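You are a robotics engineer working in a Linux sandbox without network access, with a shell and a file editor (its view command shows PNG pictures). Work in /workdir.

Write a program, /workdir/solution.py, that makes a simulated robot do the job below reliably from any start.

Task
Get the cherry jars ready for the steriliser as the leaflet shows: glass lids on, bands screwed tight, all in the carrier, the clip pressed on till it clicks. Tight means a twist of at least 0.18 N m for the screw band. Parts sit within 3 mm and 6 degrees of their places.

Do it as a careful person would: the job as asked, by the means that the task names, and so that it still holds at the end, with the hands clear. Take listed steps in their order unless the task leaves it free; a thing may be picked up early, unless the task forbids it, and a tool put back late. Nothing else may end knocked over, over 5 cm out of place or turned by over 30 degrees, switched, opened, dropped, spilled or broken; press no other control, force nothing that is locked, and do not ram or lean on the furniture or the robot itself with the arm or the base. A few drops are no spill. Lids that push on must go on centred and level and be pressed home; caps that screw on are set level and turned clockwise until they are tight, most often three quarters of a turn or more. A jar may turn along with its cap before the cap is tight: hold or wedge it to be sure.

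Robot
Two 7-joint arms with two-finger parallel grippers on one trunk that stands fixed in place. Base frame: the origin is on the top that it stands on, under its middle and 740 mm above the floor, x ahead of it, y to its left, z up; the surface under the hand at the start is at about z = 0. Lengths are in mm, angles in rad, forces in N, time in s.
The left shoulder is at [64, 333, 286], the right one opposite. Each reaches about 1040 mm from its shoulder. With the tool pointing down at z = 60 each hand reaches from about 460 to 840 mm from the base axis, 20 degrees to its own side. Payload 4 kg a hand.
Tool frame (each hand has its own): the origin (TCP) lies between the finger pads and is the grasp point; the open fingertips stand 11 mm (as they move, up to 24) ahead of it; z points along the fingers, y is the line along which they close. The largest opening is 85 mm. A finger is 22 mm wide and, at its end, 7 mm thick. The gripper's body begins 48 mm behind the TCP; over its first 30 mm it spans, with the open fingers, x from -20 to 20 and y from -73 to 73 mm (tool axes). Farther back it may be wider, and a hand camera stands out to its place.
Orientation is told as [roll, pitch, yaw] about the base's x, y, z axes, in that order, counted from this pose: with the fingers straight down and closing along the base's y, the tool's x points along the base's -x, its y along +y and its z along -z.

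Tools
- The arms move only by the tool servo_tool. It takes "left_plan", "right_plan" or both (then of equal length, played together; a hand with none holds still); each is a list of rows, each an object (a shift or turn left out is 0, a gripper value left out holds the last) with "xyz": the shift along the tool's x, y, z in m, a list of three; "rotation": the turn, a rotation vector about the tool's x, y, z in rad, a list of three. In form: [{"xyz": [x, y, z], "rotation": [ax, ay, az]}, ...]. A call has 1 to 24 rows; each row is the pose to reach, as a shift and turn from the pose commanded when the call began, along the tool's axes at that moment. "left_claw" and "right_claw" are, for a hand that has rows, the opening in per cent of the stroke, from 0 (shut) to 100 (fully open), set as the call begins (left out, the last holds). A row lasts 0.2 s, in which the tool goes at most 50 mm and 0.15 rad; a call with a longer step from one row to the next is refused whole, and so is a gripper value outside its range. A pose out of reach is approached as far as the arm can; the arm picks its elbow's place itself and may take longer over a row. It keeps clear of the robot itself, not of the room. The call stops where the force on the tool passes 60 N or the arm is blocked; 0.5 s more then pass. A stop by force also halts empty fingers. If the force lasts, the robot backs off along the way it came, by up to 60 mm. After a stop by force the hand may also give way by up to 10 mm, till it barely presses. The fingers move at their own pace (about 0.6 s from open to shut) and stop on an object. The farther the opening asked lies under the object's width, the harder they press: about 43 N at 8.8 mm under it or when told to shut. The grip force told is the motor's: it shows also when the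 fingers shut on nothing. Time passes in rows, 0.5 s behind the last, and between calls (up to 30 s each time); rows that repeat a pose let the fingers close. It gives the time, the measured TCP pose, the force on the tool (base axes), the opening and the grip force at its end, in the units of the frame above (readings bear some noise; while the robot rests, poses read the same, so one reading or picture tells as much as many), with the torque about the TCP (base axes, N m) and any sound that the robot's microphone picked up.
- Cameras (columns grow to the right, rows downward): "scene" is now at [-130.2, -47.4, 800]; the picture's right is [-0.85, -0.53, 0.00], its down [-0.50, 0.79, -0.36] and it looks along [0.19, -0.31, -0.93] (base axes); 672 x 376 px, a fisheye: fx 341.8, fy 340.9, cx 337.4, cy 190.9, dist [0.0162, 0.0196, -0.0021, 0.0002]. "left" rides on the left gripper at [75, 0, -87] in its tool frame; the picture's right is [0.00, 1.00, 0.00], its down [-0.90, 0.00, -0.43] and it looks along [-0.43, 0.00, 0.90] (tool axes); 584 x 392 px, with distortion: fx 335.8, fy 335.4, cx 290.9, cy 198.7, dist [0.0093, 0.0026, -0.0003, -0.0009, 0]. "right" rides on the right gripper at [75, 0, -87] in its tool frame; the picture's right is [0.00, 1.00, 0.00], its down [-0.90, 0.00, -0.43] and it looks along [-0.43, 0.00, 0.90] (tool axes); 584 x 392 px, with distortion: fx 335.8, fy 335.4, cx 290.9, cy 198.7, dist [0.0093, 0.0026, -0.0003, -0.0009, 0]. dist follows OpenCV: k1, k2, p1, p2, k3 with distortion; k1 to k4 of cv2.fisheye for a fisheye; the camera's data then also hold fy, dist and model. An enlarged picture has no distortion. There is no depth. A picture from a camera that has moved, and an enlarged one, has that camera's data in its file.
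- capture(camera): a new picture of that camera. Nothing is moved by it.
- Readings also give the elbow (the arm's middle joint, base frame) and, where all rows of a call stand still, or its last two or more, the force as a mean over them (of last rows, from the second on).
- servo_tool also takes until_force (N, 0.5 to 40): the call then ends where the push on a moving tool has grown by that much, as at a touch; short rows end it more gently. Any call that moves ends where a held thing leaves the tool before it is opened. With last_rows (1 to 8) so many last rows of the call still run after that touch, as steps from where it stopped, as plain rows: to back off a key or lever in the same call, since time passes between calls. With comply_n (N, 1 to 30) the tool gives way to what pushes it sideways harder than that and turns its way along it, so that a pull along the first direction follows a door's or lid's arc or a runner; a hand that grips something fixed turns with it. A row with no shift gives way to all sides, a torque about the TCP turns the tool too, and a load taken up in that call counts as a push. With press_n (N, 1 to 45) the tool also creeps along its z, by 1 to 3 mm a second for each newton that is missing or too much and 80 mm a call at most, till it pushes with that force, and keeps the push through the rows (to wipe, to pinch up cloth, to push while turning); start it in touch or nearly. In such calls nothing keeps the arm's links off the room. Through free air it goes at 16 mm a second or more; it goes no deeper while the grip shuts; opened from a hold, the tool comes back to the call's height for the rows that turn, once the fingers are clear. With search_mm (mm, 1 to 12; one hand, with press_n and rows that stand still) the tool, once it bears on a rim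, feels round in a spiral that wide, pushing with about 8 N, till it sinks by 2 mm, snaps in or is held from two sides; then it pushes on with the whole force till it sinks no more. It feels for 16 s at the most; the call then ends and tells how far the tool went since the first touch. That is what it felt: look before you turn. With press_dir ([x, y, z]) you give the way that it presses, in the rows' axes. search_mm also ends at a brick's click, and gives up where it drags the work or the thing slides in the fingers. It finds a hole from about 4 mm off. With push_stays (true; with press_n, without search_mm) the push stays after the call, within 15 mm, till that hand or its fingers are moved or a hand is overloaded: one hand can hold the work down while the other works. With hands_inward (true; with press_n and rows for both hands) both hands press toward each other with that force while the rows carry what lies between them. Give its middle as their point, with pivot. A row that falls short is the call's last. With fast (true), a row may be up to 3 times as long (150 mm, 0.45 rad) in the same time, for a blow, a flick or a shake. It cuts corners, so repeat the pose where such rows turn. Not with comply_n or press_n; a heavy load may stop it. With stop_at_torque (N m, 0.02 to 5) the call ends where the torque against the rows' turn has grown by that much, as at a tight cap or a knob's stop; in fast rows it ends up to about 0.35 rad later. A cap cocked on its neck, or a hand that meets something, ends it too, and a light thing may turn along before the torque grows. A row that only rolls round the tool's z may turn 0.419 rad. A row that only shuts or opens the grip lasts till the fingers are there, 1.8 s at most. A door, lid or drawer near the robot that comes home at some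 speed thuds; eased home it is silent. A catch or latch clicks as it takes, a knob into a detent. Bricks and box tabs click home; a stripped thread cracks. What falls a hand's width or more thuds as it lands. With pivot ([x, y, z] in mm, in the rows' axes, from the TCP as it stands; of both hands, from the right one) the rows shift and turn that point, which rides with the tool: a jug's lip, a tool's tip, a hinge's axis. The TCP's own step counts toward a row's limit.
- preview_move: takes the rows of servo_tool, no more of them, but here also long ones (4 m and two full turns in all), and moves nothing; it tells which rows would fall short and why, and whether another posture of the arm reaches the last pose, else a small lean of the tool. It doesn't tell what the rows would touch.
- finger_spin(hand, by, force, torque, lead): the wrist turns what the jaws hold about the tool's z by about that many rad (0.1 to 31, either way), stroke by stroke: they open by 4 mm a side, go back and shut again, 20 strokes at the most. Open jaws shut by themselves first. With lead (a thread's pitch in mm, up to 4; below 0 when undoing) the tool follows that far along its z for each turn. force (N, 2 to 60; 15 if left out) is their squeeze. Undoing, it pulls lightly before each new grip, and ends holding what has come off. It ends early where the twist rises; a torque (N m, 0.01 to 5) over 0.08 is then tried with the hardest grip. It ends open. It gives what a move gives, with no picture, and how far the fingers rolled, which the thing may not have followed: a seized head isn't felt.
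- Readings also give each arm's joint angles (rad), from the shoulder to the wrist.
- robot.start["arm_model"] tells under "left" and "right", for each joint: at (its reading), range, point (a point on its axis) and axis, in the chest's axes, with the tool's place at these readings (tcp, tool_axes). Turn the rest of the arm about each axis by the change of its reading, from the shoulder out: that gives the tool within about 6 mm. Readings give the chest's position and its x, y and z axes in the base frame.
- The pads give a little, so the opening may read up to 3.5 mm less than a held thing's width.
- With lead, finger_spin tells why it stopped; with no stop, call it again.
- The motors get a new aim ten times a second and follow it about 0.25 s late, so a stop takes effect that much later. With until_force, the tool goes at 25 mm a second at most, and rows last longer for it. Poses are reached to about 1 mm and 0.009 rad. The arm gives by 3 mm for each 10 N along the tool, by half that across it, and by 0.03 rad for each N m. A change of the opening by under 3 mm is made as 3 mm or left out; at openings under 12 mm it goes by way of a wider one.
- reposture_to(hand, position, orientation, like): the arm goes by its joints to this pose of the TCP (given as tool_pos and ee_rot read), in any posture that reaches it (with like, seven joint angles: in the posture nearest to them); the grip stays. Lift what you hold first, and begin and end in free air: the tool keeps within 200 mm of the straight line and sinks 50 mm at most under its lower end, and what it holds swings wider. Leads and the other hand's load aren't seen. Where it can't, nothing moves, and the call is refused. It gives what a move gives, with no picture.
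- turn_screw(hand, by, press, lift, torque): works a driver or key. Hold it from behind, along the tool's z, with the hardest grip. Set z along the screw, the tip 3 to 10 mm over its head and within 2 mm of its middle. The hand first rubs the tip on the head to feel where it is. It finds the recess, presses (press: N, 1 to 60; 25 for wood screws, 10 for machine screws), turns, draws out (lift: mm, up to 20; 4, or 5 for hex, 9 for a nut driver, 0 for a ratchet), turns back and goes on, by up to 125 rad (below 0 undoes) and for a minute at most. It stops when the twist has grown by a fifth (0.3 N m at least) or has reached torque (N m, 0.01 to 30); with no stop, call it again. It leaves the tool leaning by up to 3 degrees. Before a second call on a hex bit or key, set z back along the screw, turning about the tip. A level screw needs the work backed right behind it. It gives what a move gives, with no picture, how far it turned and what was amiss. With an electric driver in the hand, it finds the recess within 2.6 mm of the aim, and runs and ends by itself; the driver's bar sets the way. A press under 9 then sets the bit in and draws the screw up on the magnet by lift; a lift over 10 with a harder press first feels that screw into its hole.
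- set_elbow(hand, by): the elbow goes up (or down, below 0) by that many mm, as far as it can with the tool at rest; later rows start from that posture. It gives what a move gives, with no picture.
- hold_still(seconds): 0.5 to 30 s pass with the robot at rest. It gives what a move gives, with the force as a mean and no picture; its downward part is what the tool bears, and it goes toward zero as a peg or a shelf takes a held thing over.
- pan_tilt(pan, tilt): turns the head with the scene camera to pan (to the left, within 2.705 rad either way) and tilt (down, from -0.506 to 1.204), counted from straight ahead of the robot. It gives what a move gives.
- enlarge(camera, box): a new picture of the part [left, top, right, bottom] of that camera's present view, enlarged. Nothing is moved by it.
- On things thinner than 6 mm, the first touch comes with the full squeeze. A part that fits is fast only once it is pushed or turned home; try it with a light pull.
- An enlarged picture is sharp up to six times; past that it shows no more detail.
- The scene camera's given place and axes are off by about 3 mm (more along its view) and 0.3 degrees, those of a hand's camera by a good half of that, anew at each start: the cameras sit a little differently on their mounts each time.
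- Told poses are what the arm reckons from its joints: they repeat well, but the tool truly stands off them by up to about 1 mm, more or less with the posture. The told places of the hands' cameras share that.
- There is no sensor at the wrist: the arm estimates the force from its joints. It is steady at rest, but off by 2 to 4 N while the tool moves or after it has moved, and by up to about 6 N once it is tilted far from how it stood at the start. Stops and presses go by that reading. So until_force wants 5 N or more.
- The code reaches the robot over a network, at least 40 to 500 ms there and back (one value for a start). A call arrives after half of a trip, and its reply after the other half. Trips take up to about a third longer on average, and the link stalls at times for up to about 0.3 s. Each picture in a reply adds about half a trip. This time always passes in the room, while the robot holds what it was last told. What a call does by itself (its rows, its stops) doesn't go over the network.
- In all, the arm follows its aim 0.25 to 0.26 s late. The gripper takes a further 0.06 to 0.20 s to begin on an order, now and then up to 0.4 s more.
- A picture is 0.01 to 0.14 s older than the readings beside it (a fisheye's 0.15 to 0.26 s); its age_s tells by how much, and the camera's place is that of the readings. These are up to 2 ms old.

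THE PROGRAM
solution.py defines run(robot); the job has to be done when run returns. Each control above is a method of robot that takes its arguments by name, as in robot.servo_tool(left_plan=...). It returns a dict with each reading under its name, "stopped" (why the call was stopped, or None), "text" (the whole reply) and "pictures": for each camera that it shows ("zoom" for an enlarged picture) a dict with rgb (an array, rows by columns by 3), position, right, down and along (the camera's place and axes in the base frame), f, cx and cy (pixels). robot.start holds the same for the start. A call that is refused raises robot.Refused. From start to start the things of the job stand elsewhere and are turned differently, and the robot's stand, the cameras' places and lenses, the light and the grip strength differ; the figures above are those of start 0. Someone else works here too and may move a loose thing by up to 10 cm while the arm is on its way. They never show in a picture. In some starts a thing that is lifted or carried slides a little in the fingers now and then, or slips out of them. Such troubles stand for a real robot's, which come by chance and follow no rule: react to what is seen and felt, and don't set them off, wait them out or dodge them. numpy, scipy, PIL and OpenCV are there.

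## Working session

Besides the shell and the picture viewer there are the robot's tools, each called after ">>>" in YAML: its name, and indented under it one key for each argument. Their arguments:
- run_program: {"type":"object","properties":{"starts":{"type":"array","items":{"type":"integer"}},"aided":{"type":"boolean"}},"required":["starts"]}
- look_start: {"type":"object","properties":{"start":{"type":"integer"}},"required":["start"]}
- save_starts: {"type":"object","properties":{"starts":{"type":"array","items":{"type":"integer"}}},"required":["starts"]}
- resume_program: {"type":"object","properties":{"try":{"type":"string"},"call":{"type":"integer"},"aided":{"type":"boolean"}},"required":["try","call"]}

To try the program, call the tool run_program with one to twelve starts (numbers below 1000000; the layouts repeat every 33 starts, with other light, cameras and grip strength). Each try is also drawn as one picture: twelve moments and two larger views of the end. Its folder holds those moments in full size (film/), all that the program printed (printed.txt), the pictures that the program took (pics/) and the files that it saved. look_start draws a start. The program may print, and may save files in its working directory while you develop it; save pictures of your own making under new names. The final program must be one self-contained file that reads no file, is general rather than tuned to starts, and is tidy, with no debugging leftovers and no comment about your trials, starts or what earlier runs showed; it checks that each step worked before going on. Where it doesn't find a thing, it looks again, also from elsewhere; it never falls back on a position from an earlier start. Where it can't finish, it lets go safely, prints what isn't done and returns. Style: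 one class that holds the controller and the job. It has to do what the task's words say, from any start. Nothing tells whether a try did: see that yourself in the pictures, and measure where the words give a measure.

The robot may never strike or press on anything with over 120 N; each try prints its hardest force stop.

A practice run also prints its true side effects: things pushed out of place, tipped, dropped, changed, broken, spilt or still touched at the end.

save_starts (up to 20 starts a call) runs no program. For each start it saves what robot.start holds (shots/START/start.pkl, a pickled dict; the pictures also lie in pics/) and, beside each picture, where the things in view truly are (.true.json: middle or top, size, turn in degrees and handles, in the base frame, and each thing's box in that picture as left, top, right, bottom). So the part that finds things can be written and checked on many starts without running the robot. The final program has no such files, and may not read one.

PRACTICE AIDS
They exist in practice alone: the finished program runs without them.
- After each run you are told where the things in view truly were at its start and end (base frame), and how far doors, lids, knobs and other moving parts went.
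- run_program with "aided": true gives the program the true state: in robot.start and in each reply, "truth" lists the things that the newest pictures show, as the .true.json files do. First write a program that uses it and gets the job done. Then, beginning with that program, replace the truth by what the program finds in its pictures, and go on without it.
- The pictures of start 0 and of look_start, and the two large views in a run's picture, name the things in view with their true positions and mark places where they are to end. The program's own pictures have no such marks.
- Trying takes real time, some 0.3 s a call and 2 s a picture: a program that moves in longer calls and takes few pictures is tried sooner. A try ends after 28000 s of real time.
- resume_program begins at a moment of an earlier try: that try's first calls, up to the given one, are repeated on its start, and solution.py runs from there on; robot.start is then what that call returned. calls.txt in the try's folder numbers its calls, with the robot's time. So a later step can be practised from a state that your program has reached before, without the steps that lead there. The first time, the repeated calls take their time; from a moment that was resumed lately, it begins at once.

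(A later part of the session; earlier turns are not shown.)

>>> run_program:
  starts: [201,211,212,213,217,222,225,226,227,228,229,230]
  aided: true

```text
start 201: the program ran to its end; ended at 959 s after 475 calls; force stops 0; side effects: none; picture: runs/036_start201/film.png
truly, at the start (base frame, mm): jar carrier middle [352.0, 43.0, 57.0], turned -102.0 degrees; cherry jar middle [223.0, 223.0, 39.0], turned 12.0 degrees; glass lid middle [218.0, -115.0, 7.0], turned 26.0 degrees; cherry jar middle [241.0, 363.0, 39.0], turned -112.0 degrees; glass lid middle [370.0, -296.0, 7.0], turned 26.0 degrees; cherry jar middle [421.0, 238.0, 39.0], turned 104.0 degrees; glass lid middle [259.0, -303.0, 7.0], turned 57.0 degrees; screw band middle [330.0, 234.0, 11.0], turned 40.0 degrees; screw band middle [78.0, -164.0, 11.0], turned 106.0 degrees; screw band middle [497.0, -299.0, 11.0], turned -99.0 degrees; spring clip middle [457.0, -150.0, 14.0], turned -108.0 degrees; jar leaflet middle [624.0, 98.0, 133.0], turned -81.0 degrees
truly, at the end (base frame, mm): jar carrier middle [353.0, 43.0, 57.0], turned -102.0 degrees; cherry jar middle [401.0, 34.0, 43.0], turned -108.0 degrees; glass lid middle [322.0, 8.0, 83.0], turned -35.0 degrees; cherry jar middle [322.0, 8.0, 43.0], turned 127.0 degrees; glass lid middle [401.0, 34.0, 83.0], turned -20.0 degrees; cherry jar middle [338.0, 88.0, 43.0], turned -11.0 degrees; glass lid middle [339.0, 89.0, 83.0], turned -93.0 degrees; screw band middle [338.0, 88.0, 81.0], turned 90.0 degrees; screw band middle [322.0, 8.0, 81.0], turned -132.0 degrees; screw band middle [401.0, 34.0, 81.0], turned 22.0 degrees; spring clip middle [353.0, 43.0, 107.0], turned -79.0 degrees; jar leaflet middle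 [624.0, 98.0, 133.0], turned -81.0 degrees; knurled nut middle [100.0, 639.0, 6.0], turned -79.0 degrees

start 211: the program ran to its end; ended at 822 s after 455 calls; force stops 0; side effects: none; picture: runs/036_start211/film.png
truly, at the start (base frame, mm): jar carrier middle [234.0, -66.0, 57.0], turned -49.0 degrees; cherry jar middle [46.0, 126.0, 39.0], turned -15.0 degrees; glass lid middle [318.0, -324.0, 7.0], turned -137.0 degrees; cherry jar middle [-1.0, 198.0, 39.0], turned -147.0 degrees; glass lid middle [48.0, -161.0, 7.0], turned -131.0 degrees; cherry jar middle [138.0, 102.0, 39.0], turned -48.0 degrees; glass lid middle [345.0, -420.0, 7.0], turned 127.0 degrees; screw band middle [281.0, 102.0, 11.0], turned 82.0 degrees; screw band middle [421.0, -349.0, 11.0], turned -177.0 degrees; screw band middle [624.0, -112.0, 11.0], turned -44.0 degrees; spring clip middle [452.0, -202.0, 14.0], turned -33.0 degrees; jar leaflet middle [448.0, 169.0, 133.0], turned -42.0 degrees
truly, at the end (base frame, mm): jar carrier middle [235.0, -66.0, 57.0], turned -49.0 degrees; cherry jar middle [243.0, -112.0, 43.0], turned -138.0 degrees; glass lid middle [244.0, -112.0, 83.0], turned 146.0 degrees; cherry jar middle [271.0, -36.0, 43.0], turned 48.0 degrees; glass lid middle [190.0, -52.0, 83.0], turned 155.0 degrees; cherry jar middle [190.0, -51.0, 43.0], turned -149.0 degrees; glass lid middle [270.0, -36.0, 83.0], turned 111.0 degrees; screw band middle [190.0, -51.0, 81.0], turned 115.0 degrees; screw band middle [243.0, -112.0, 81.0], turned -40.0 degrees; screw band middle [271.0, -36.0, 81.0], turned 93.0 degrees; spring clip middle [235.0, -66.0, 107.0], turned -48.0 degrees; jar leaflet middle [448.0, 169.0, 133.0], turned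 -42.0 degrees

start 212: the program ran to its end; ended at 811 s after 440 calls; force stops 0; side effects: none; picture: runs/036_start212/film.png
truly, at the start (base frame, mm): jar carrier middle [347.0, -74.0, 57.0], turned -100.0 degrees; cherry jar middle [284.0, 159.0, 39.0], turned 107.0 degrees; glass lid middle [164.0, -20.0, 7.0], turned -171.0 degrees; cherry jar middle [390.0, 298.0, 39.0], turned 78.0 degrees; glass lid middle [520.0, -366.0, 7.0], turned 57.0 degrees; cherry jar middle [367.0, 121.0, 39.0], turned -164.0 degrees; glass lid middle [418.0, -381.0, 7.0], turned -169.0 degrees; screw band middle [42.0, -98.0, 11.0], turned 75.0 degrees; screw band middle [276.0, -235.0, 11.0], turned 166.0 degrees; screw band middle [326.0, -329.0, 11.0], turned -23.0 degrees; spring clip middle [450.0, -261.0, 14.0], turned -93.0 degrees; jar leaflet middle [629.0, -42.0, 133.0], turned -92.0 degrees
truly, at the end (base frame, mm): jar carrier middle [348.0, -75.0, 57.0], turned -100.0 degrees; cherry jar middle [396.0, -84.0, 43.0], turned -13.0 degrees; glass lid middle [331.0, -31.0, 83.0], turned 131.0 degrees; cherry jar middle [317.0, -110.0, 43.0], turned -64.0 degrees; glass lid middle [317.0, -110.0, 83.0], turned 34.0 degrees; cherry jar middle [332.0, -30.0, 43.0], turned 109.0 degrees; glass lid middle [395.0, -84.0, 83.0], turned 144.0 degrees; screw band middle [332.0, -30.0, 81.0], turned -159.0 degrees; screw band middle [396.0, -84.0, 81.0], turned -101.0 degrees; screw band middle [317.0, -110.0, 81.0], turned 52.0 degrees; spring clip middle [348.0, -75.0, 107.0], turned -63.0 degrees; jar leaflet middle [629.0, -42.0, 133.0], turned -92.0 degrees; knurled nut middle [251.0, 600.0, 6.0], turned -93.0 degrees

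start 213: the program ran to its end; ended at 952 s after 439 calls; force stops 0; side effects: none; picture: runs/036_start213/film.png
truly, at the start (base frame, mm): jar carrier middle [339.0, -148.0, 57.0], turned 179.0 degrees; cherry jar middle [245.0, 93.0, 39.0], turned -168.0 degrees; glass lid middle [438.0, -511.0, 7.0], turned 156.0 degrees; cherry jar middle [152.0, -76.0, 39.0], turned -138.0 degrees; glass lid middle [277.0, -432.0, 7.0], turned -90.0 degrees; cherry jar middle [171.0, 29.0, 39.0], turned -78.0 degrees; glass lid middle [671.0, -218.0, 7.0], turned -91.0 degrees; screw band middle [209.0, -316.0, 11.0], turned 130.0 degrees; screw band middle [397.0, -403.0, 11.0], turned -144.0 degrees; screw band middle [520.0, -411.0, 11.0], turned -136.0 degrees; spring clip middle [531.0, -242.0, 14.0], turned -33.0 degrees; jar leaflet middle [516.0, 78.0, 133.0], turned -47.0 degrees
truly, at the end (base frame, mm): jar carrier middle [339.0, -149.0, 57.0], turned 179.0 degrees; cherry jar middle [299.0, -125.0, 43.0], turned 90.0 degrees; glass lid middle [298.0, -125.0, 83.0], turned 131.0 degrees; cherry jar middle [338.0, -197.0, 43.0], turned 152.0 degrees; glass lid middle [383.0, -126.0, 83.0], turned -116.0 degrees; cherry jar middle [382.0, -125.0, 43.0], turned -149.0 degrees; glass lid middle [337.0, -197.0, 83.0], turned -167.0 degrees; screw band middle [299.0, -125.0, 81.0], turned -133.0 degrees; screw band middle [338.0, -197.0, 81.0], turned -30.0 degrees; screw band middle [382.0, -125.0, 81.0], turned -7.0 degrees; spring clip middle [339.0, -149.0, 107.0], turned -18.0 degrees; jar leaflet middle [516.0, 78.0, 133.0], turned -47.0 degrees; grinder leaflet middle [-20.0, 635.0, 133.0], turned -46.0 degrees

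start 217: the program ran to its end; ended at 1491 s after 689 calls; force stops 0; side effects: none; picture: runs/036_start217/film.png
truly, at the start (base frame, mm): jar carrier middle [148.0, 176.0, 57.0], turned 125.0 degrees; cherry jar middle [130.0, -20.0, 39.0], turned 120.0 degrees; glass lid middle [165.0, -155.0, 7.0], turned 40.0 degrees; cherry jar middle [-118.0, 294.0, 39.0], turned -154.0 degrees; glass lid middle [86.0, -164.0, 7.0], turned 128.0 degrees; cherry jar middle [-89.0, 391.0, 39.0], turned 133.0 degrees; glass lid middle [149.0, -275.0, 7.0], turned 152.0 degrees; screw band middle [307.0, -141.0, 11.0], turned 3.0 degrees; screw band middle [264.0, 21.0, 11.0], turned -118.0 degrees; screw band middle [286.0, -259.0, 11.0], turned -73.0 degrees; spring clip middle [409.0, -74.0, 14.0], turned -79.0 degrees; jar leaflet middle [356.0, 243.0, 133.0], turned -58.0 degrees
truly, at the end (base frame, mm): jar carrier middle [148.0, 177.0, 57.0], turned 125.0 degrees; cherry jar middle [192.0, 158.0, 43.0], turned 36.0 degrees; glass lid middle [192.0, 157.0, 83.0], turned -44.0 degrees; cherry jar middle [144.0, 226.0, 43.0], turned 128.0 degrees; glass lid middle [110.0, 151.0, 83.0], turned 108.0 degrees; cherry jar middle [110.0, 150.0, 43.0], turned -79.0 degrees; glass lid middle [145.0, 227.0, 83.0], turned 44.0 degrees; screw band middle [110.0, 150.0, 81.0], turned 141.0 degrees; screw band middle [192.0, 158.0, 81.0], turned -8.0 degrees; screw band middle [144.0, 226.0, 81.0], turned -13.0 degrees; spring clip middle [148.0, 177.0, 107.0], turned -34.0 degrees; jar leaflet middle [356.0, 243.0, 133.0], turned -58.0 degrees

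start 222: the program ran to its end; ended at 888 s after 461 calls; force stops 0; side effects: none; picture: runs/036_start222/film.png
truly, at the start (base frame, mm): jar carrier middle [271.0, -65.0, 57.0], turned 146.0 degrees; cherry jar middle [511.0, -7.0, 39.0], turned -128.0 degrees; glass lid middle [246.0, -424.0, 7.0], turned -78.0 degrees; cherry jar middle [197.0, 118.0, 39.0], turned -168.0 degrees; glass lid middle [95.0, -139.0, 7.0], turned 95.0 degrees; cherry jar middle [559.0, 117.0, 39.0], turned 34.0 degrees; glass lid middle [164.0, -357.0, 7.0], turned 86.0 degrees; screw band middle [473.0, -101.0, 11.0], turned -74.0 degrees; screw band middle [261.0, -535.0, 11.0], turned -86.0 degrees; screw band middle [391.0, -442.0, 11.0], turned 70.0 degrees; spring clip middle [321.0, -283.0, 14.0], turned 39.0 degrees; jar leaflet middle [649.0, -179.0, 133.0], turned -98.0 degrees
truly, at the end (base frame, mm): jar carrier middle [271.0, -65.0, 57.0], turned 146.0 degrees; cherry jar middle [318.0, -67.0, 43.0], turned 160.0 degrees; glass lid middle [250.0, -23.0, 83.0], turned -150.0 degrees; cherry jar middle [250.0, -23.0, 43.0], turned 93.0 degrees; glass lid middle [243.0, -106.0, 83.0], turned 20.0 degrees; cherry jar middle [244.0, -105.0, 43.0], turned -55.0 degrees; glass lid middle [318.0, -68.0, 83.0], turned -14.0 degrees; screw band middle [318.0, -67.0, 81.0], turned -5.0 degrees; screw band middle [250.0, -23.0, 81.0], turned 102.0 degrees; screw band middle [244.0, -105.0, 81.0], turned -138.0 degrees; spring clip middle [271.0, -65.0, 107.0], turned 38.0 degrees; jar leaflet middle [649.0, -179.0, 133.0], turned -98.0 degrees

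start 225: the program ran to its end; ended at 1091 s after 579 calls; force stops 0; side effects: none; picture: runs/036_start225/film.png
truly, at the start (base frame, mm): jar carrier middle [149.0, -201.0, 57.0], turned -49.0 degrees; cherry jar middle [-62.0, -119.0, 39.0], turned -155.0 degrees; glass lid middle [550.0, -309.0, 7.0], turned -78.0 degrees; cherry jar middle [-32.0, 130.0, 39.0], turned 101.0 degrees; glass lid middle [289.0, -341.0, 7.0], turned -123.0 degrees; cherry jar middle [221.0, -7.0, 39.0], turned -122.0 degrees; glass lid middle [270.0, -609.0, 7.0], turned 91.0 degrees; screw band middle [318.0, -87.0, 11.0], turned 171.0 degrees; screw band middle [248.0, -488.0, 11.0], turned 24.0 degrees; screw band middle [433.0, -339.0, 11.0], turned -133.0 degrees; spring clip middle [361.0, -252.0, 14.0], turned -44.0 degrees; jar leaflet middle [441.0, 31.0, 133.0], turned -49.0 degrees
truly, at the end (base frame, mm): jar carrier middle [149.0, -202.0, 57.0], turned -49.0 degrees; cherry jar middle [104.0, -188.0, 43.0], turned 161.0 degrees; glass lid middle [103.0, -188.0, 83.0], turned -60.0 degrees; cherry jar middle [158.0, -250.0, 43.0], turned 21.0 degrees; glass lid middle [184.0, -172.0, 83.0], turned 136.0 degrees; cherry jar middle [185.0, -172.0, 43.0], turned 154.0 degrees; glass lid middle [158.0, -251.0, 83.0], turned 163.0 degrees; screw band middle [185.0, -172.0, 81.0], turned -124.0 degrees; screw band middle [104.0, -188.0, 81.0], turned -124.0 degrees; screw band middle [158.0, -250.0, 81.0], turned -13.0 degrees; spring clip middle [149.0, -202.0, 107.0], turned -59.0 degrees; jar leaflet middle [441.0, 31.0, 133.0], turned -49.0 degrees

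start 226: the program ran to its end; ended at 877 s after 483 calls; force stops 0; side effects: none; picture: runs/036_start226/film.png
truly, at the start (base frame, mm): jar carrier middle [388.0, -154.0, 57.0], turned 102.0 degrees; cherry jar middle [209.0, 35.0, 39.0], turned 92.0 degrees; glass lid middle [187.0, -116.0, 7.0], turned -98.0 degrees; cherry jar middle [278.0, 122.0, 39.0], turned 24.0 degrees; glass lid middle [153.0, -287.0, 7.0], turned 173.0 degrees; cherry jar middle [479.0, 40.0, 39.0], turned -102.0 degrees; glass lid middle [212.0, -204.0, 7.0], turned -73.0 degrees; screw band middle [23.0, -456.0, 11.0], turned -74.0 degrees; screw band middle [231.0, -345.0, 11.0], turned 139.0 degrees; spring clip middle [412.0, -399.0, 14.0], turned -96.0 degrees; jar leaflet middle [617.0, -227.0, 133.0], turned -100.0 degrees
truly, at the end (base frame, mm): jar carrier middle [389.0, -154.0, 57.0], turned 102.0 degrees; cherry jar middle [342.0, -164.0, 43.0], turned 15.0 degrees; glass lid middle [342.0, -164.0, 83.0], turned -162.0 degrees; cherry jar middle [422.0, -190.0, 43.0], turned 4.0 degrees; glass lid middle [402.0, -110.0, 83.0], turned -144.0 degrees; cherry jar middle [403.0, -109.0, 43.0], turned -119.0 degrees; glass lid middle [422.0, -190.0, 83.0], turned -62.0 degrees; screw band middle [403.0, -109.0, 81.0], turned -96.0 degrees; screw band middle [342.0, -164.0, 81.0], turned -169.0 degrees; screw band middle [422.0, -190.0, 81.0], turned -40.0 degrees; spring clip middle [389.0, -154.0, 107.0], turned -50.0 degrees; jar leaflet middle [617.0, -227.0, 133.0], turned -100.0 degrees

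start 227: the program ran to its end; ended at 853 s after 442 calls; force stops 0; side effects: none; picture: runs/036_start227/film.png
truly, at the start (base frame, mm): jar carrier middle [320.0, -14.0, 57.0], turned -104.0 degrees; cherry jar middle [470.0, 121.0, 39.0], turned -155.0 degrees; glass lid middle [112.0, -47.0, 7.0], turned -63.0 degrees; cherry jar middle [236.0, 214.0, 39.0], turned -100.0 degrees; glass lid middle [536.0, -291.0, 7.0], turned -150.0 degrees; cherry jar middle [422.0, 212.0, 39.0], turned 89.0 degrees; glass lid middle [303.0, -344.0, 7.0], turned 29.0 degrees; screw band middle [280.0, -222.0, 11.0], turned 1.0 degrees; screw band middle [388.0, -348.0, 11.0], turned -65.0 degrees; screw band middle [184.0, -365.0, 11.0], turned -55.0 degrees; spring clip middle [397.0, -191.0, 14.0], turned -88.0 degrees; jar leaflet middle [632.0, 25.0, 133.0], turned -82.0 degrees
truly, at the end (base frame, mm): jar carrier middle [321.0, -14.0, 57.0], turned -104.0 degrees; cherry jar middle [309.0, 32.0, 43.0], turned 62.0 degrees; glass lid middle [309.0, 31.0, 83.0], turned -175.0 degrees; cherry jar middle [368.0, -26.0, 43.0], turned 140.0 degrees; glass lid middle [368.0, -26.0, 83.0], turned 165.0 degrees; cherry jar middle [287.0, -48.0, 43.0], turned 9.0 degrees; glass lid middle [287.0, -48.0, 83.0], turned -4.0 degrees; screw band middle [287.0, -48.0, 81.0], turned 103.0 degrees; screw band middle [368.0, -26.0, 81.0], turned 49.0 degrees; screw band middle [309.0, 32.0, 81.0], turned 106.0 degrees; spring clip middle [321.0, -14.0, 107.0], turned -57.0 degrees; jar leaflet middle [632.0, 25.0, 133.0], turned -82.0 degrees; domed lid middle [270.0, 630.0, 18.0], turned -82.0 degrees; knurled nut middle [133.0, 600.0, 6.0],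 turned -82.0 degrees

start 228: the program ran to its end; ended at 940 s after 468 calls; force stops 0; side effects: none; picture: runs/036_start228/film.png
truly, at the start (base frame, mm): jar carrier middle [309.0, -26.0, 57.0], turned -72.0 degrees; cherry jar middle [306.0, 381.0, 39.0], turned -174.0 degrees; glass lid middle [157.0, -12.0, 7.0], turned 174.0 degrees; cherry jar middle [406.0, 293.0, 39.0], turned 148.0 degrees; glass lid middle [114.0, -164.0, 7.0], turned 117.0 degrees; cherry jar middle [319.0, 140.0, 39.0], turned -153.0 degrees; glass lid middle [283.0, -200.0, 7.0], turned 97.0 degrees; screw band middle [477.0, -343.0, 11.0], turned 164.0 degrees; screw band middle [379.0, -317.0, 11.0], turned -138.0 degrees; screw band middle [172.0, -372.0, 11.0], turned 145.0 degrees; spring clip middle [444.0, -190.0, 14.0], turned 109.0 degrees; jar leaflet middle [636.0, 68.0, 133.0], turned -80.0 degrees
truly, at the end (base frame, mm): jar carrier middle [309.0, -26.0, 57.0], turned -72.0 degrees; cherry jar middle [298.0, -74.0, 43.0], turned 28.0 degrees; glass lid middle [274.0, 7.0, 83.0], turned 15.0 degrees; cherry jar middle [274.0, 7.0, 43.0], turned -84.0 degrees; glass lid middle [353.0, -12.0, 83.0], turned 61.0 degrees; cherry jar middle [353.0, -11.0, 43.0], turned 104.0 degrees; glass lid middle [297.0, -73.0, 83.0], turned 15.0 degrees; screw band middle [353.0, -11.0, 81.0], turned -69.0 degrees; screw band middle [298.0, -74.0, 81.0], turned -4.0 degrees; screw band middle [274.0, 7.0, 81.0], turned 63.0 degrees; spring clip middle [309.0, -26.0, 107.0], turned 139.0 degrees; jar leaflet middle [636.0, 68.0, 133.0], turned -80.0 degrees; domed lid middle [265.0, 655.0, 18.0], turned -81.0 degrees; knurled nut middle [128.0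, 623.0, 6.0], turned -81.0 degrees

start 229: the program ran to its end; ended at 1067 s after 463 calls; force stops 0; side effects: none; picture: runs/036_start229/film.png
truly, at the start (base frame, mm): jar carrier middle [307.0, 0.0, 57.0], turned -86.0 degrees; cherry jar middle [223.0, 149.0, 39.0], turned -117.0 degrees; glass lid middle [303.0, -196.0, 7.0], turned -37.0 degrees; cherry jar middle [304.0, 208.0, 39.0], turned 19.0 degrees; glass lid middle [402.0, -215.0, 7.0], turned 42.0 degrees; cherry jar middle [384.0, 226.0, 39.0], turned -47.0 degrees; glass lid middle [186.0, -409.0, 7.0], turned -173.0 degrees; screw band middle [474.0, -113.0, 11.0], turned 173.0 degrees; screw band middle [308.0, -410.0, 11.0], turned -9.0 degrees; screw band middle [167.0, -225.0, 11.0], turned -122.0 degrees; spring clip middle [566.0, -270.0, 14.0], turned 93.0 degrees; jar leaflet middle [613.0, 93.0, 133.0], turned -81.0 degrees
truly, at the end (base frame, mm): jar carrier middle [307.0, 0.0, 57.0], turned -86.0 degrees; cherry jar middle [355.0, 2.0, 43.0], turned 102.0 degrees; glass lid middle [285.0, -42.0, 83.0], turned -103.0 degrees; cherry jar middle [280.0, 39.0, 43.0], turned -107.0 degrees; glass lid middle [355.0, 2.0, 83.0], turned -68.0 degrees; cherry jar middle [284.0, -43.0, 43.0], turned -144.0 degrees; glass lid middle [279.0, 38.0, 83.0], turned 150.0 degrees; screw band middle [355.0, 2.0, 81.0], turned -129.0 degrees; screw band middle [280.0, 39.0, 81.0], turned 167.0 degrees; screw band middle [284.0, -43.0, 81.0], turned -20.0 degrees; spring clip middle [307.0, 0.0, 107.0], turned 138.0 degrees; jar leaflet middle [613.0, 93.0, 133.0], turned -81.0 degrees; domed lid middle [266.0, 640.0, 18.0], turned -81.0 degrees; knurled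 nut middle [129.0, 608.0, 6.0], turned -81.0 degrees

start 230: the program ran to its end; ended at 903 s after 442 calls; force stops 0; side effects: none; picture: runs/036_start230/film.png
truly, at the start (base frame, mm): jar carrier middle [314.0, -11.0, 57.0], turned -89.0 degrees; cherry jar middle [171.0, 183.0, 39.0], turned 89.0 degrees; glass lid middle [282.0, -145.0, 7.0], turned -112.0 degrees; cherry jar middle [262.0, 160.0, 39.0], turned -79.0 degrees; glass lid middle [478.0, -6.0, 7.0], turned 84.0 degrees; cherry jar middle [424.0, 154.0, 39.0], turned 130.0 degrees; glass lid middle [123.0, -25.0, 7.0], turned 19.0 degrees; screw band middle [335.0, -283.0, 11.0], turned 16.0 degrees; screw band middle [122.0, -159.0, 11.0], turned -29.0 degrees; screw band middle [237.0, -333.0, 11.0], turned -112.0 degrees; spring clip middle [463.0, -241.0, 14.0], turned -115.0 degrees; jar leaflet middle [648.0, -9.0, 133.0], turned -89.0 degrees
truly, at the end (base frame, mm): jar carrier middle [315.0, -12.0, 57.0], turned -89.0 degrees; cherry jar middle [293.0, -54.0, 43.0], turned -109.0 degrees; glass lid middle [292.0, -54.0, 83.0], turned 95.0 degrees; cherry jar middle [292.0, 30.0, 43.0], turned 155.0 degrees; glass lid middle [362.0, -13.0, 83.0], turned 47.0 degrees; cherry jar middle [363.0, -12.0, 43.0], turned 102.0 degrees; glass lid middle [291.0, 30.0, 83.0], turned -108.0 degrees; screw band middle [363.0, -12.0, 81.0], turned 174.0 degrees; screw band middle [293.0, -54.0, 81.0], turned 2.0 degrees; screw band middle [292.0, 30.0, 81.0], turned -42.0 degrees; spring clip middle [315.0, -12.0, 107.0], turned -70.0 degrees; jar leaflet middle [648.0, -9.0, 133.0], turned -89.0 degrees; domed lid middle [365.0, 637.0, 18.0], turned -89.0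 degrees
```

```bash
cd /workdir; cat runs/036_*/printed.txt | head; grep -H -E "EVENT|REFUSED|left the tool|thud" runs/036_*/log.txt | grep -v "survey run" | cut -c10-190; python - <<'E'
import re,glob,collections,numpy as np
D=collections.defaultdict(list)
for f in sorted(glob.glob('/workdir/runs/036_*/log.txt')):
    for l in open(f):
        m=re.search(r'RESTS (\S+) dz (\S+) con (\S+) (?:pic (\S+) tilt (\S+)|None)',l)
        if m: D[m[1]].append([float(x) if x else np.nan for x in m.groups()[1:]])
for k,v in D.items():
    v=np.array(v); print(k,len(v),'none',np.isnan(v[:,2]).sum()); print(np.nanquantile(v,[0,.1,.5,.9,1],axis=0).T.round(3))
E
```

```text
start201/log.txt:118 252s put<fetch L 18 {} [347.6, -71.9, 178.2] [-0.002, -0.005, -1.48] F [1.3, -0.5, -0.1] Tz 0.03 -0.03 w 15.1 q3 0.099 ['heard: thud', 'stopped in row 13 (left 
start201/log.txt:EVENT fail put lid 
start201/log.txt:EVENT survey start_over
start217/log.txt:EVENT survey fetch
start217/log.txt:329 swing<travel<tighten<screw reposture_to REFUSED it found no way there; nothing moved
start217/log.txt:330 swing<travel<tighten<screw reposture_to REFUSED it found no way there; nothing moved
start217/log.txt:331 swing<travel<tighten<screw reposture_to REFUSED it found no way there; nothing moved
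start217/log.txt:543 1187s tighten<screw R 7 {} [109.8, 150.1, 203.2] [0.005, 0.0, 0.587] F [-1.4, 0.4, 2.6] Tz -0.1 0.03 w 0.0 q3 -0.052 ['stopped in row 5 (right hand): the held t
start217/log.txt:EVENT fail tighten [('jar', [192.0, 158.0, 43.0], 36.0, 0), ('jar', [144.0, 226.0, 43.0], 128.0, 0), ('jar', [109.0, 149.0, 43.0], -104.0, 0), ('band', [109.0, 149.
start217/log.txt:EVENT survey screw
start227/log.txt:224 swing<travel<tighten<screw reposture_to REFUSED it found no way there; nothing moved
start228/log.txt:EVENT fail take lid 
start228/log.txt:EVENT survey start_over
jar 38 none 0
[[-7.00e-01 -3.00e-01  0.00e+00  4.30e-01  7.00e-01]
 [ 4.70e-01  5.57e-01  6.20e-01  6.73e-01  7.30e-01]
 [-8.00e-01  6.00e-01  1.35e+00  2.03e+00  2.50e+00]
 [-4.60e-02 -1.30e-02 -1.00e-03  6.00e-03  2.20e-02]]
lid 37 none 0
[[-0.5   -0.24   0.2    0.6    3.9  ]
 [ 0.53   0.55   0.67   0.754  0.79 ]
 [-1.8   -0.74   0.1    0.78   2.3  ]
 [ 0.     0.     0.     0.     0.   ]]
band 37 none 0
[[-0.4   -0.3    0.     0.5    1.1  ]
 [ 0.66   0.666  0.71   0.73   0.75 ]
 [-0.4   -0.14   1.1    1.74   2.3  ]
 [-0.017 -0.01   0.003  0.017  0.023]]
clip 12 none 0
[[ 1.00e+00  1.22e+00  1.60e+00  1.80e+00  2.10e+00]
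 [ 6.30e-01  6.30e-01  6.65e-01  7.18e-01  7.20e-01]
 [ 1.20e+00  1.23e+00  1.70e+00  2.28e+00  2.50e+00]
 [-8.00e-03 -3.00e-03  1.00e-03  7.00e-03  7.00e-03]]
```

View /workdir/runs/036_start217/film.png

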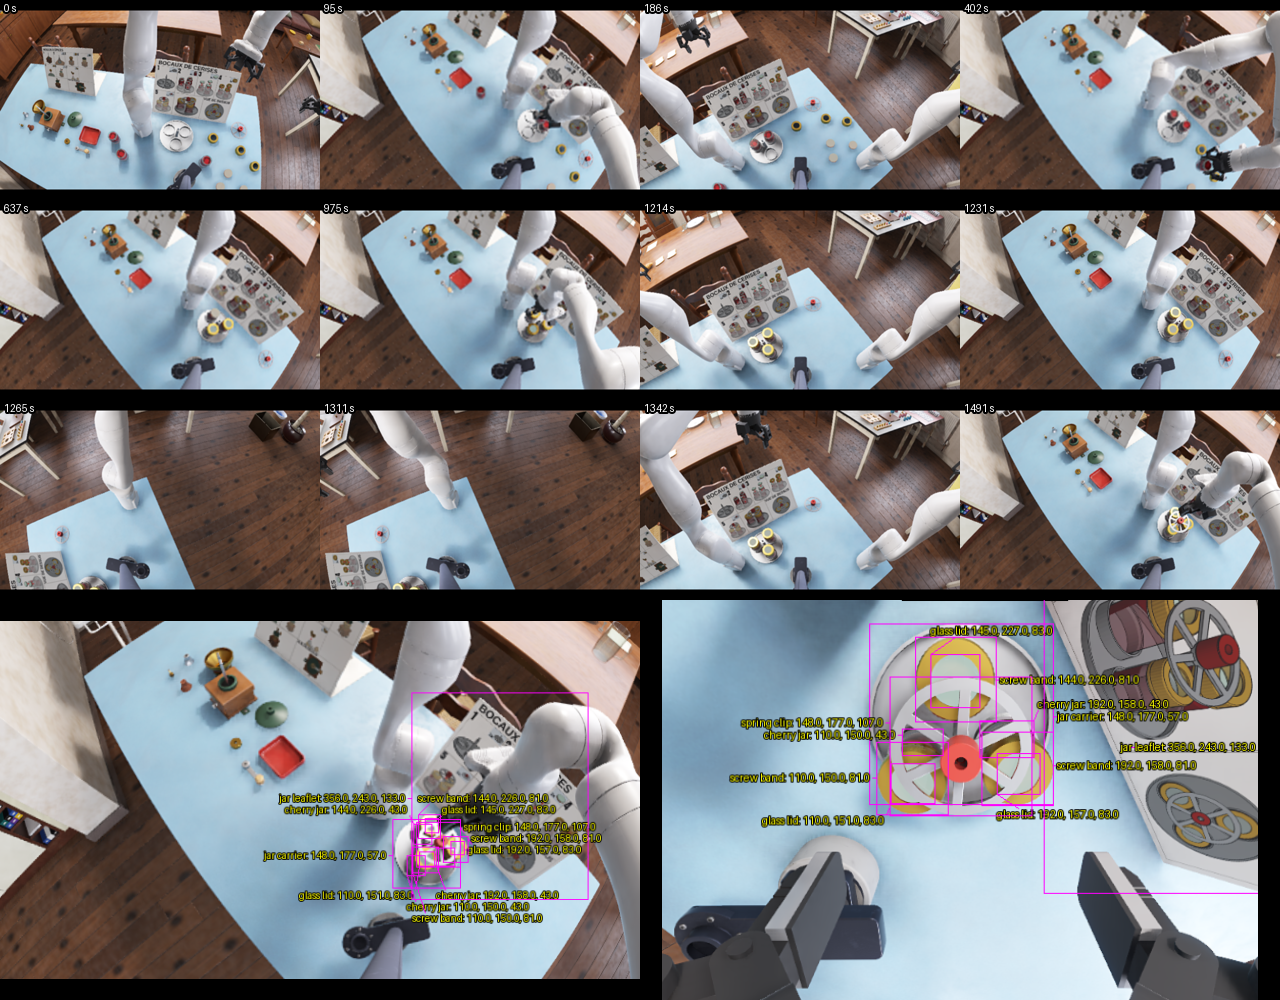

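```bash
cd /workdir && cat > dev/tw.py <<'E'
import re,glob,sys,numpy as np
for f in sorted(glob.glob(f'/workdir/runs/{sys.argv[1]}/log.txt')):
    L=open(f).read().split('\n'); out=[]; seq=None
    for i,l in enumerate(L):
        m=re.search(r'twist<tighten\S* ([LR]) \d+ (\{.*?\}).* Tz (\S+) (\S+)',l)
        if m:
            if seq is None:
                p=re.search(r' Tz (\S+) (\S+)',L[i-1]); idle=np.array([float(p[2]),-float(p[1])]); seq=[]
            elif 'roll' in l: seq.append((np.array([float(m[3]),-float(m[4])])-idle).mean())
        elif seq is not None: out.append(f'{len(seq)}:'+' '.join(f'{x:.2f}' for x in seq[-5:])); seq=None
    print(f.split('/')[-2][-3:],' | '.join(out))
E
python dev/tw.py '036_*'; grep -n -B8 -A3 "EVENT fail take" runs/036_start228/log.txt | cut -c1-230; grep -n -A12 "^543 " runs/036_start217/log.txt | cut -c1-200
```

```text
201 6:0.23 0.14 0.46 0.48 0.77 | 13:0.03 -0.05 0.23 0.61 0.81 | 9:0.26 0.43 0.54 0.67 0.92
211 12:0.29 0.09 0.39 0.62 0.91 | 6:0.24 0.30 0.52 0.64 1.03 | 7:0.11 0.25 0.30 0.56 0.82
212 5:0.17 0.17 0.30 0.52 0.79 | 6:0.24 0.28 0.55 0.74 0.83 | 5:0.17 0.20 0.40 0.56 0.77
213 4:0.19 0.36 0.67 0.85 | 5:0.20 0.29 0.28 0.67 0.94 | 6:0.09 0.37 0.53 0.65 0.86
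217 12:0.10 -0.01 0.10 0.50 0.88 | 10:0.26 0.21 0.40 0.69 0.86 | 14:0.02 0.20 0.43 0.69 0.90
222 17:0.31 0.48 -0.08 0.54 0.97 | 9:-0.07 -0.07 0.32 0.61 0.93 | 7:0.28 0.42 0.62 0.53 0.81
225 13:0.42 0.25 0.33 0.73 0.95 | 9:0.21 0.24 0.56 0.73 0.92 | 14:0.34 0.06 0.10 0.52 0.80
226 11:0.09 0.20 0.55 0.74 0.84 | 17:0.30 0.47 0.05 0.58 0.82 | 17:0.13 0.54 -0.10 0.60 0.92
227 6:0.21 0.33 0.54 0.67 0.87 | 13:0.17 0.15 0.52 0.62 0.76 | 6:0.27 0.28 0.45 0.59 0.83
228 6:0.26 0.31 0.57 0.62 0.76 | 6:0.17 0.37 0.47 0.47 0.76 | 7:0.35 0.43 0.46 0.73 1.00
229 11:0.42 0.34 0.18 0.42 0.77 | 7:0.38 0.53 0.46 0.73 0.96 | 8:0.15 0.11 -0.02 0.39 0.81
230 7:0.16 0.48 0.58 0.62 0.81 | 6:0.20 0.27 0.49 0.66 0.81 | 10:0.00 0.18 0.23 0.56 0.81
106-70 147s sight<fetch L 2 {'left_claw': 77.6} [159.4, -10.4, 117.2] [0.002, -0.002, 2.36] F [0.5, -0.3, 0.3] Tz -0.04 -0.05 w 67.1 q3 -0.045 
107-71 look<sight<fetch PIC left
108-SPOT sight lid ok con 0.65 col 1.00 moved [-2.7, -1.8] true ([0.0, 0.3, 0.0], 0, 174.0)
109-RESULT sight lid 
110-72 148s take<fetch L 1 {'left_claw': 77.6} [156.3, -12.0, 107.4] [0.0, -0.004, 2.36] F [0.5, 0.9, -0.2] Tz -0.03 -0.06 w 67.1 q3 -0.045 
111-73 152s feel<take L 14 {'until_force': 8} [156.9, -12.1, 27.0] [0.0, -0.004, 2.36] F [0.6, 0.1, 0.2] Tz 0.03 -0.05 w 67.1 q3 -0.031 
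112-74 154s grip<take<fetch L 1 {'left_claw': 0.0} [156.9, -12.3, 27.3] [0.002, -0.002, 2.36] F [0.8, 0.4, 0.1] Tz 0.03 -0.05 w 0.0 q3 -0.031 
113-75 155s grip<take<fetch L 1 {'left_claw': 77.6} [156.9, -12.3, 27.3] [0.002, -0.002, 2.36] F [0.8, 0.2, 0.2] Tz 0.03 -0.06 w 66.0 q3 -0.031 
114:EVENT fail take lid 
115-EVENT survey start_over
116-76 157s rise<travel<park<survey<survey L 4 {} [157.1, -12.6, 176.0] [0.002, 0.0, 2.36] F [0.8, 0.5, -0.8] Tz -0.02 -0.08 w 66.0 q3 -0.065 
117-77 161s swing<travel<park<survey<survey L 0 {} [463.6, 296.4, 295.6] [0.004, 0.002, -2.97] F [-0.5, -1.0, 0.4] Tz -0.08 -0.05 w 66.0 q3 -0.009 
686:543 1187s tighten<screw R 7 {} [109.8, 150.1, 203.2] [0.005, 0.0, 0.587] F [-1.4, 0.4, 2.6] Tz -0.1 0.03 w 0.0 q3 -0.052 ['stopped in row 5 (right hand): the held thing left the tool']
687-544 1188s grip<tighten<screw R 1 {'right_claw': 75.3} [109.8, 150.2, 203.3] [0.005, 0.0, 0.587] F [-0.7, 0.3, 3.6] Tz -0.18 0.01 w 63.9 q3 -0.052 
688-545 1189s tighten<screw R 1 {} [109.4, 148.9, 199.5] [0.005, 0.0, 0.627] F [-0.8, 0.3, 2.7] Tz 0.08 0.02 w 63.9 q3 -0.065 
689-546 1192s swing<travel<park<tighten L 0 {} [379.0, 145.0, 367.1] [0.16, -0.3, 2.846] F [1.2, 0.3, 0.9] Tz -0.06 0.07 w 70.5 q3 -0.143 
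690-547 1196s swing<travel<park<tighten L 0 {} [233.6, 690.2, 430.3] [0.003, 0.002, -2.025] F [-0.4, 0.8, 0.6] Tz 0.02 0.09 w 70.5 q3 0.056 
691-548 look<tighten<screw PIC right
692-SPOT tighten band ok con 0.58 col 0.94 moved [-0.3, -0.7] true ([-0.8, -0.1, 0.5], 0, 126.0)
693-EVENT fail tighten [('jar', [192.0, 158.0, 43.0], 36.0, 0), ('jar', [144.0, 226.0, 43.0], 128.0, 0), ('jar', [109.0, 149.0, 43.0], -104.0, 0), ('band', [109.0, 149.0, 82.0], 126.0, 0), ('band', [1
694-EVENT survey screw
695-549 1198s grip<survey<survey<screw L 1 {'left_claw': 100.0} [234.1, 690.0, 430.0] [0.002, 0.002, -2.026] F [-0.4, 0.7, 0.6] Tz 0.02 0.07 w 85.2 q3 0.054 
696-550 1202s swing<travel<park<survey<survey R 0 {} [510.5, -252.4, 316.5] [0.004, 0.0, -1.819] F [0.5, 1.8, 2.7] Tz -0.12 0.01 w 63.9 q3 -0.038 
697-551 1206s swing<travel<park<survey<survey R 0 {} [234.3, -690.4, 430.3] [-0.005, 0.0, 2.021] F [0.2, -0.1, 3.4] Tz -0.17 0.02 w 63.9 q3 0.065 
698-552 1207s grip<survey<survey<screw R 1 {'right_claw': 100.0} [234.6, -690.2, 430.2] [-0.005, 0.0, 2.023] F [0.3, 0.0, 3.6] Tz -0.17 0.01 w 84.9 q3 0.065 
```

```bash
cd /workdir && grep -l crack runs/0[23]*/log.txt; grep -n -E "^.{121,}$" src/*.py; grep -n -E "self\.found|rating|\.room" src/*.py; grep -rn "found\b" dev/eval*.py | head -5
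```

```text
src/a_head.py:46:                                  rest=18.0, turns=[(-0.1, 1.05), (-0.5, 0.85), (-0.8, 0.6), (0.45, -0.8), (0.8, -0.6)]),
src/c_plan.py:36:        rows = np.maximum(np.linalg.norm(steps[:, :3], axis=1) / 32, np.linalg.norm(steps[:, 3:], axis=1) / 0.1).cumsum()
src/c_plan.py:97:                    and self.rehearse(hand, q, np.vstack(legs)[None], shape.width + 4, [part, plan.goal.ring])[0][0] > 0):
src/c_plan.py:173:                    found.append(SimpleNamespace(hand=hand, entry=entry, q=q[0], grip=grip, low=low, half=half, path=path))
src/c_plan.py:184:        for shift in (0, 0, 0), (0, 0, 50), (0, 0, 105), (0, 0, 160), (*(open_air / 2), 160), (*open_air, 160), (*open_air, 260):
src/c_plan.py:190:                lift = np.vstack([self.line(top.grip, raised), self.line(raised, end), self.orbit(end, roll - TIGHT_STROKE)])
src/c_plan.py:226:            paths = np.concatenate([np.linspace(entries, backs, 5, axis=1), np.linspace(backs, near, 5, axis=1)[:, 1:]], 1)
src/e_survey.py:78:            gaps, front, face = (self.sample(chart, (places - CELLS[0, 0, :2]) / CELL) for chart in (bare, table, paper))
src/e_survey.py:87:                    lines.append((scores[row, column], *places[row, [first, last]].mean(0), facing, (last - first) * CELL / 2))
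src/e_survey.py:133:                np.linalg.norm(foot - part.at) > KINDS[name].radius + KINDS[part.kind].radius - 12 for part in self.loose)
src/f_job.py:233:                self.move(hand, self.grip_pose("band", np.r_[ring.at, BAND_DOWN + high * left / strokes], yaw - top.half, lean))
src/e_survey.py:41:        """Works out from these views what stands where; a part has to show with this rating at least."""
src/e_survey.py:93:        """Places that look like such a thing, each with its rating and the view that shows it."""
src/e_survey.py:111:        rating, foot, view = max(self.sightings(views, "carrier", 87, 11), key=lambda found: found[0], default=(0,) * 3)
src/e_survey.py:112:        if known is not None and (rating < 0.08 or np.linalg.norm(foot[:2] - known[:2]) < 14):
src/e_survey.py:114:        elif rating >= 0.08:
src/e_survey.py:127:        found = [(rating * 0.6 ** len(self.missed(name, foot)), name, foot, view)
src/e_survey.py:129:                 for rating, foot, view in self.sightings(views, name, kind.radius, kind.height)]
src/e_survey.py:130:        self.found = found
src/e_survey.py:131:        for rating, name, foot, view in sorted(found, key=lambda sighting: -sighting[0]):
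src/e_survey.py:134:            if rating > least and free and sum(part.kind == name for part in self.loose) < self.wanted(name):
src/e_survey.py:135:                self.loose.append(SimpleNamespace(kind=name, shape=name, at=foot, heading=0.0, rating=rating))
dev/evalcand.py:13:        C=[(r,f,v) for r,m,f,v in j.found if m==n]; F=feet(T,n)
dev/evalsurvey.py:12:    fp=max([(round(float(r),2),n) for r,n,f,_ in j.found if all(p.kind!=n or np.linalg.norm(p.at-f)>20 for p in j.loose)],default=None)
```

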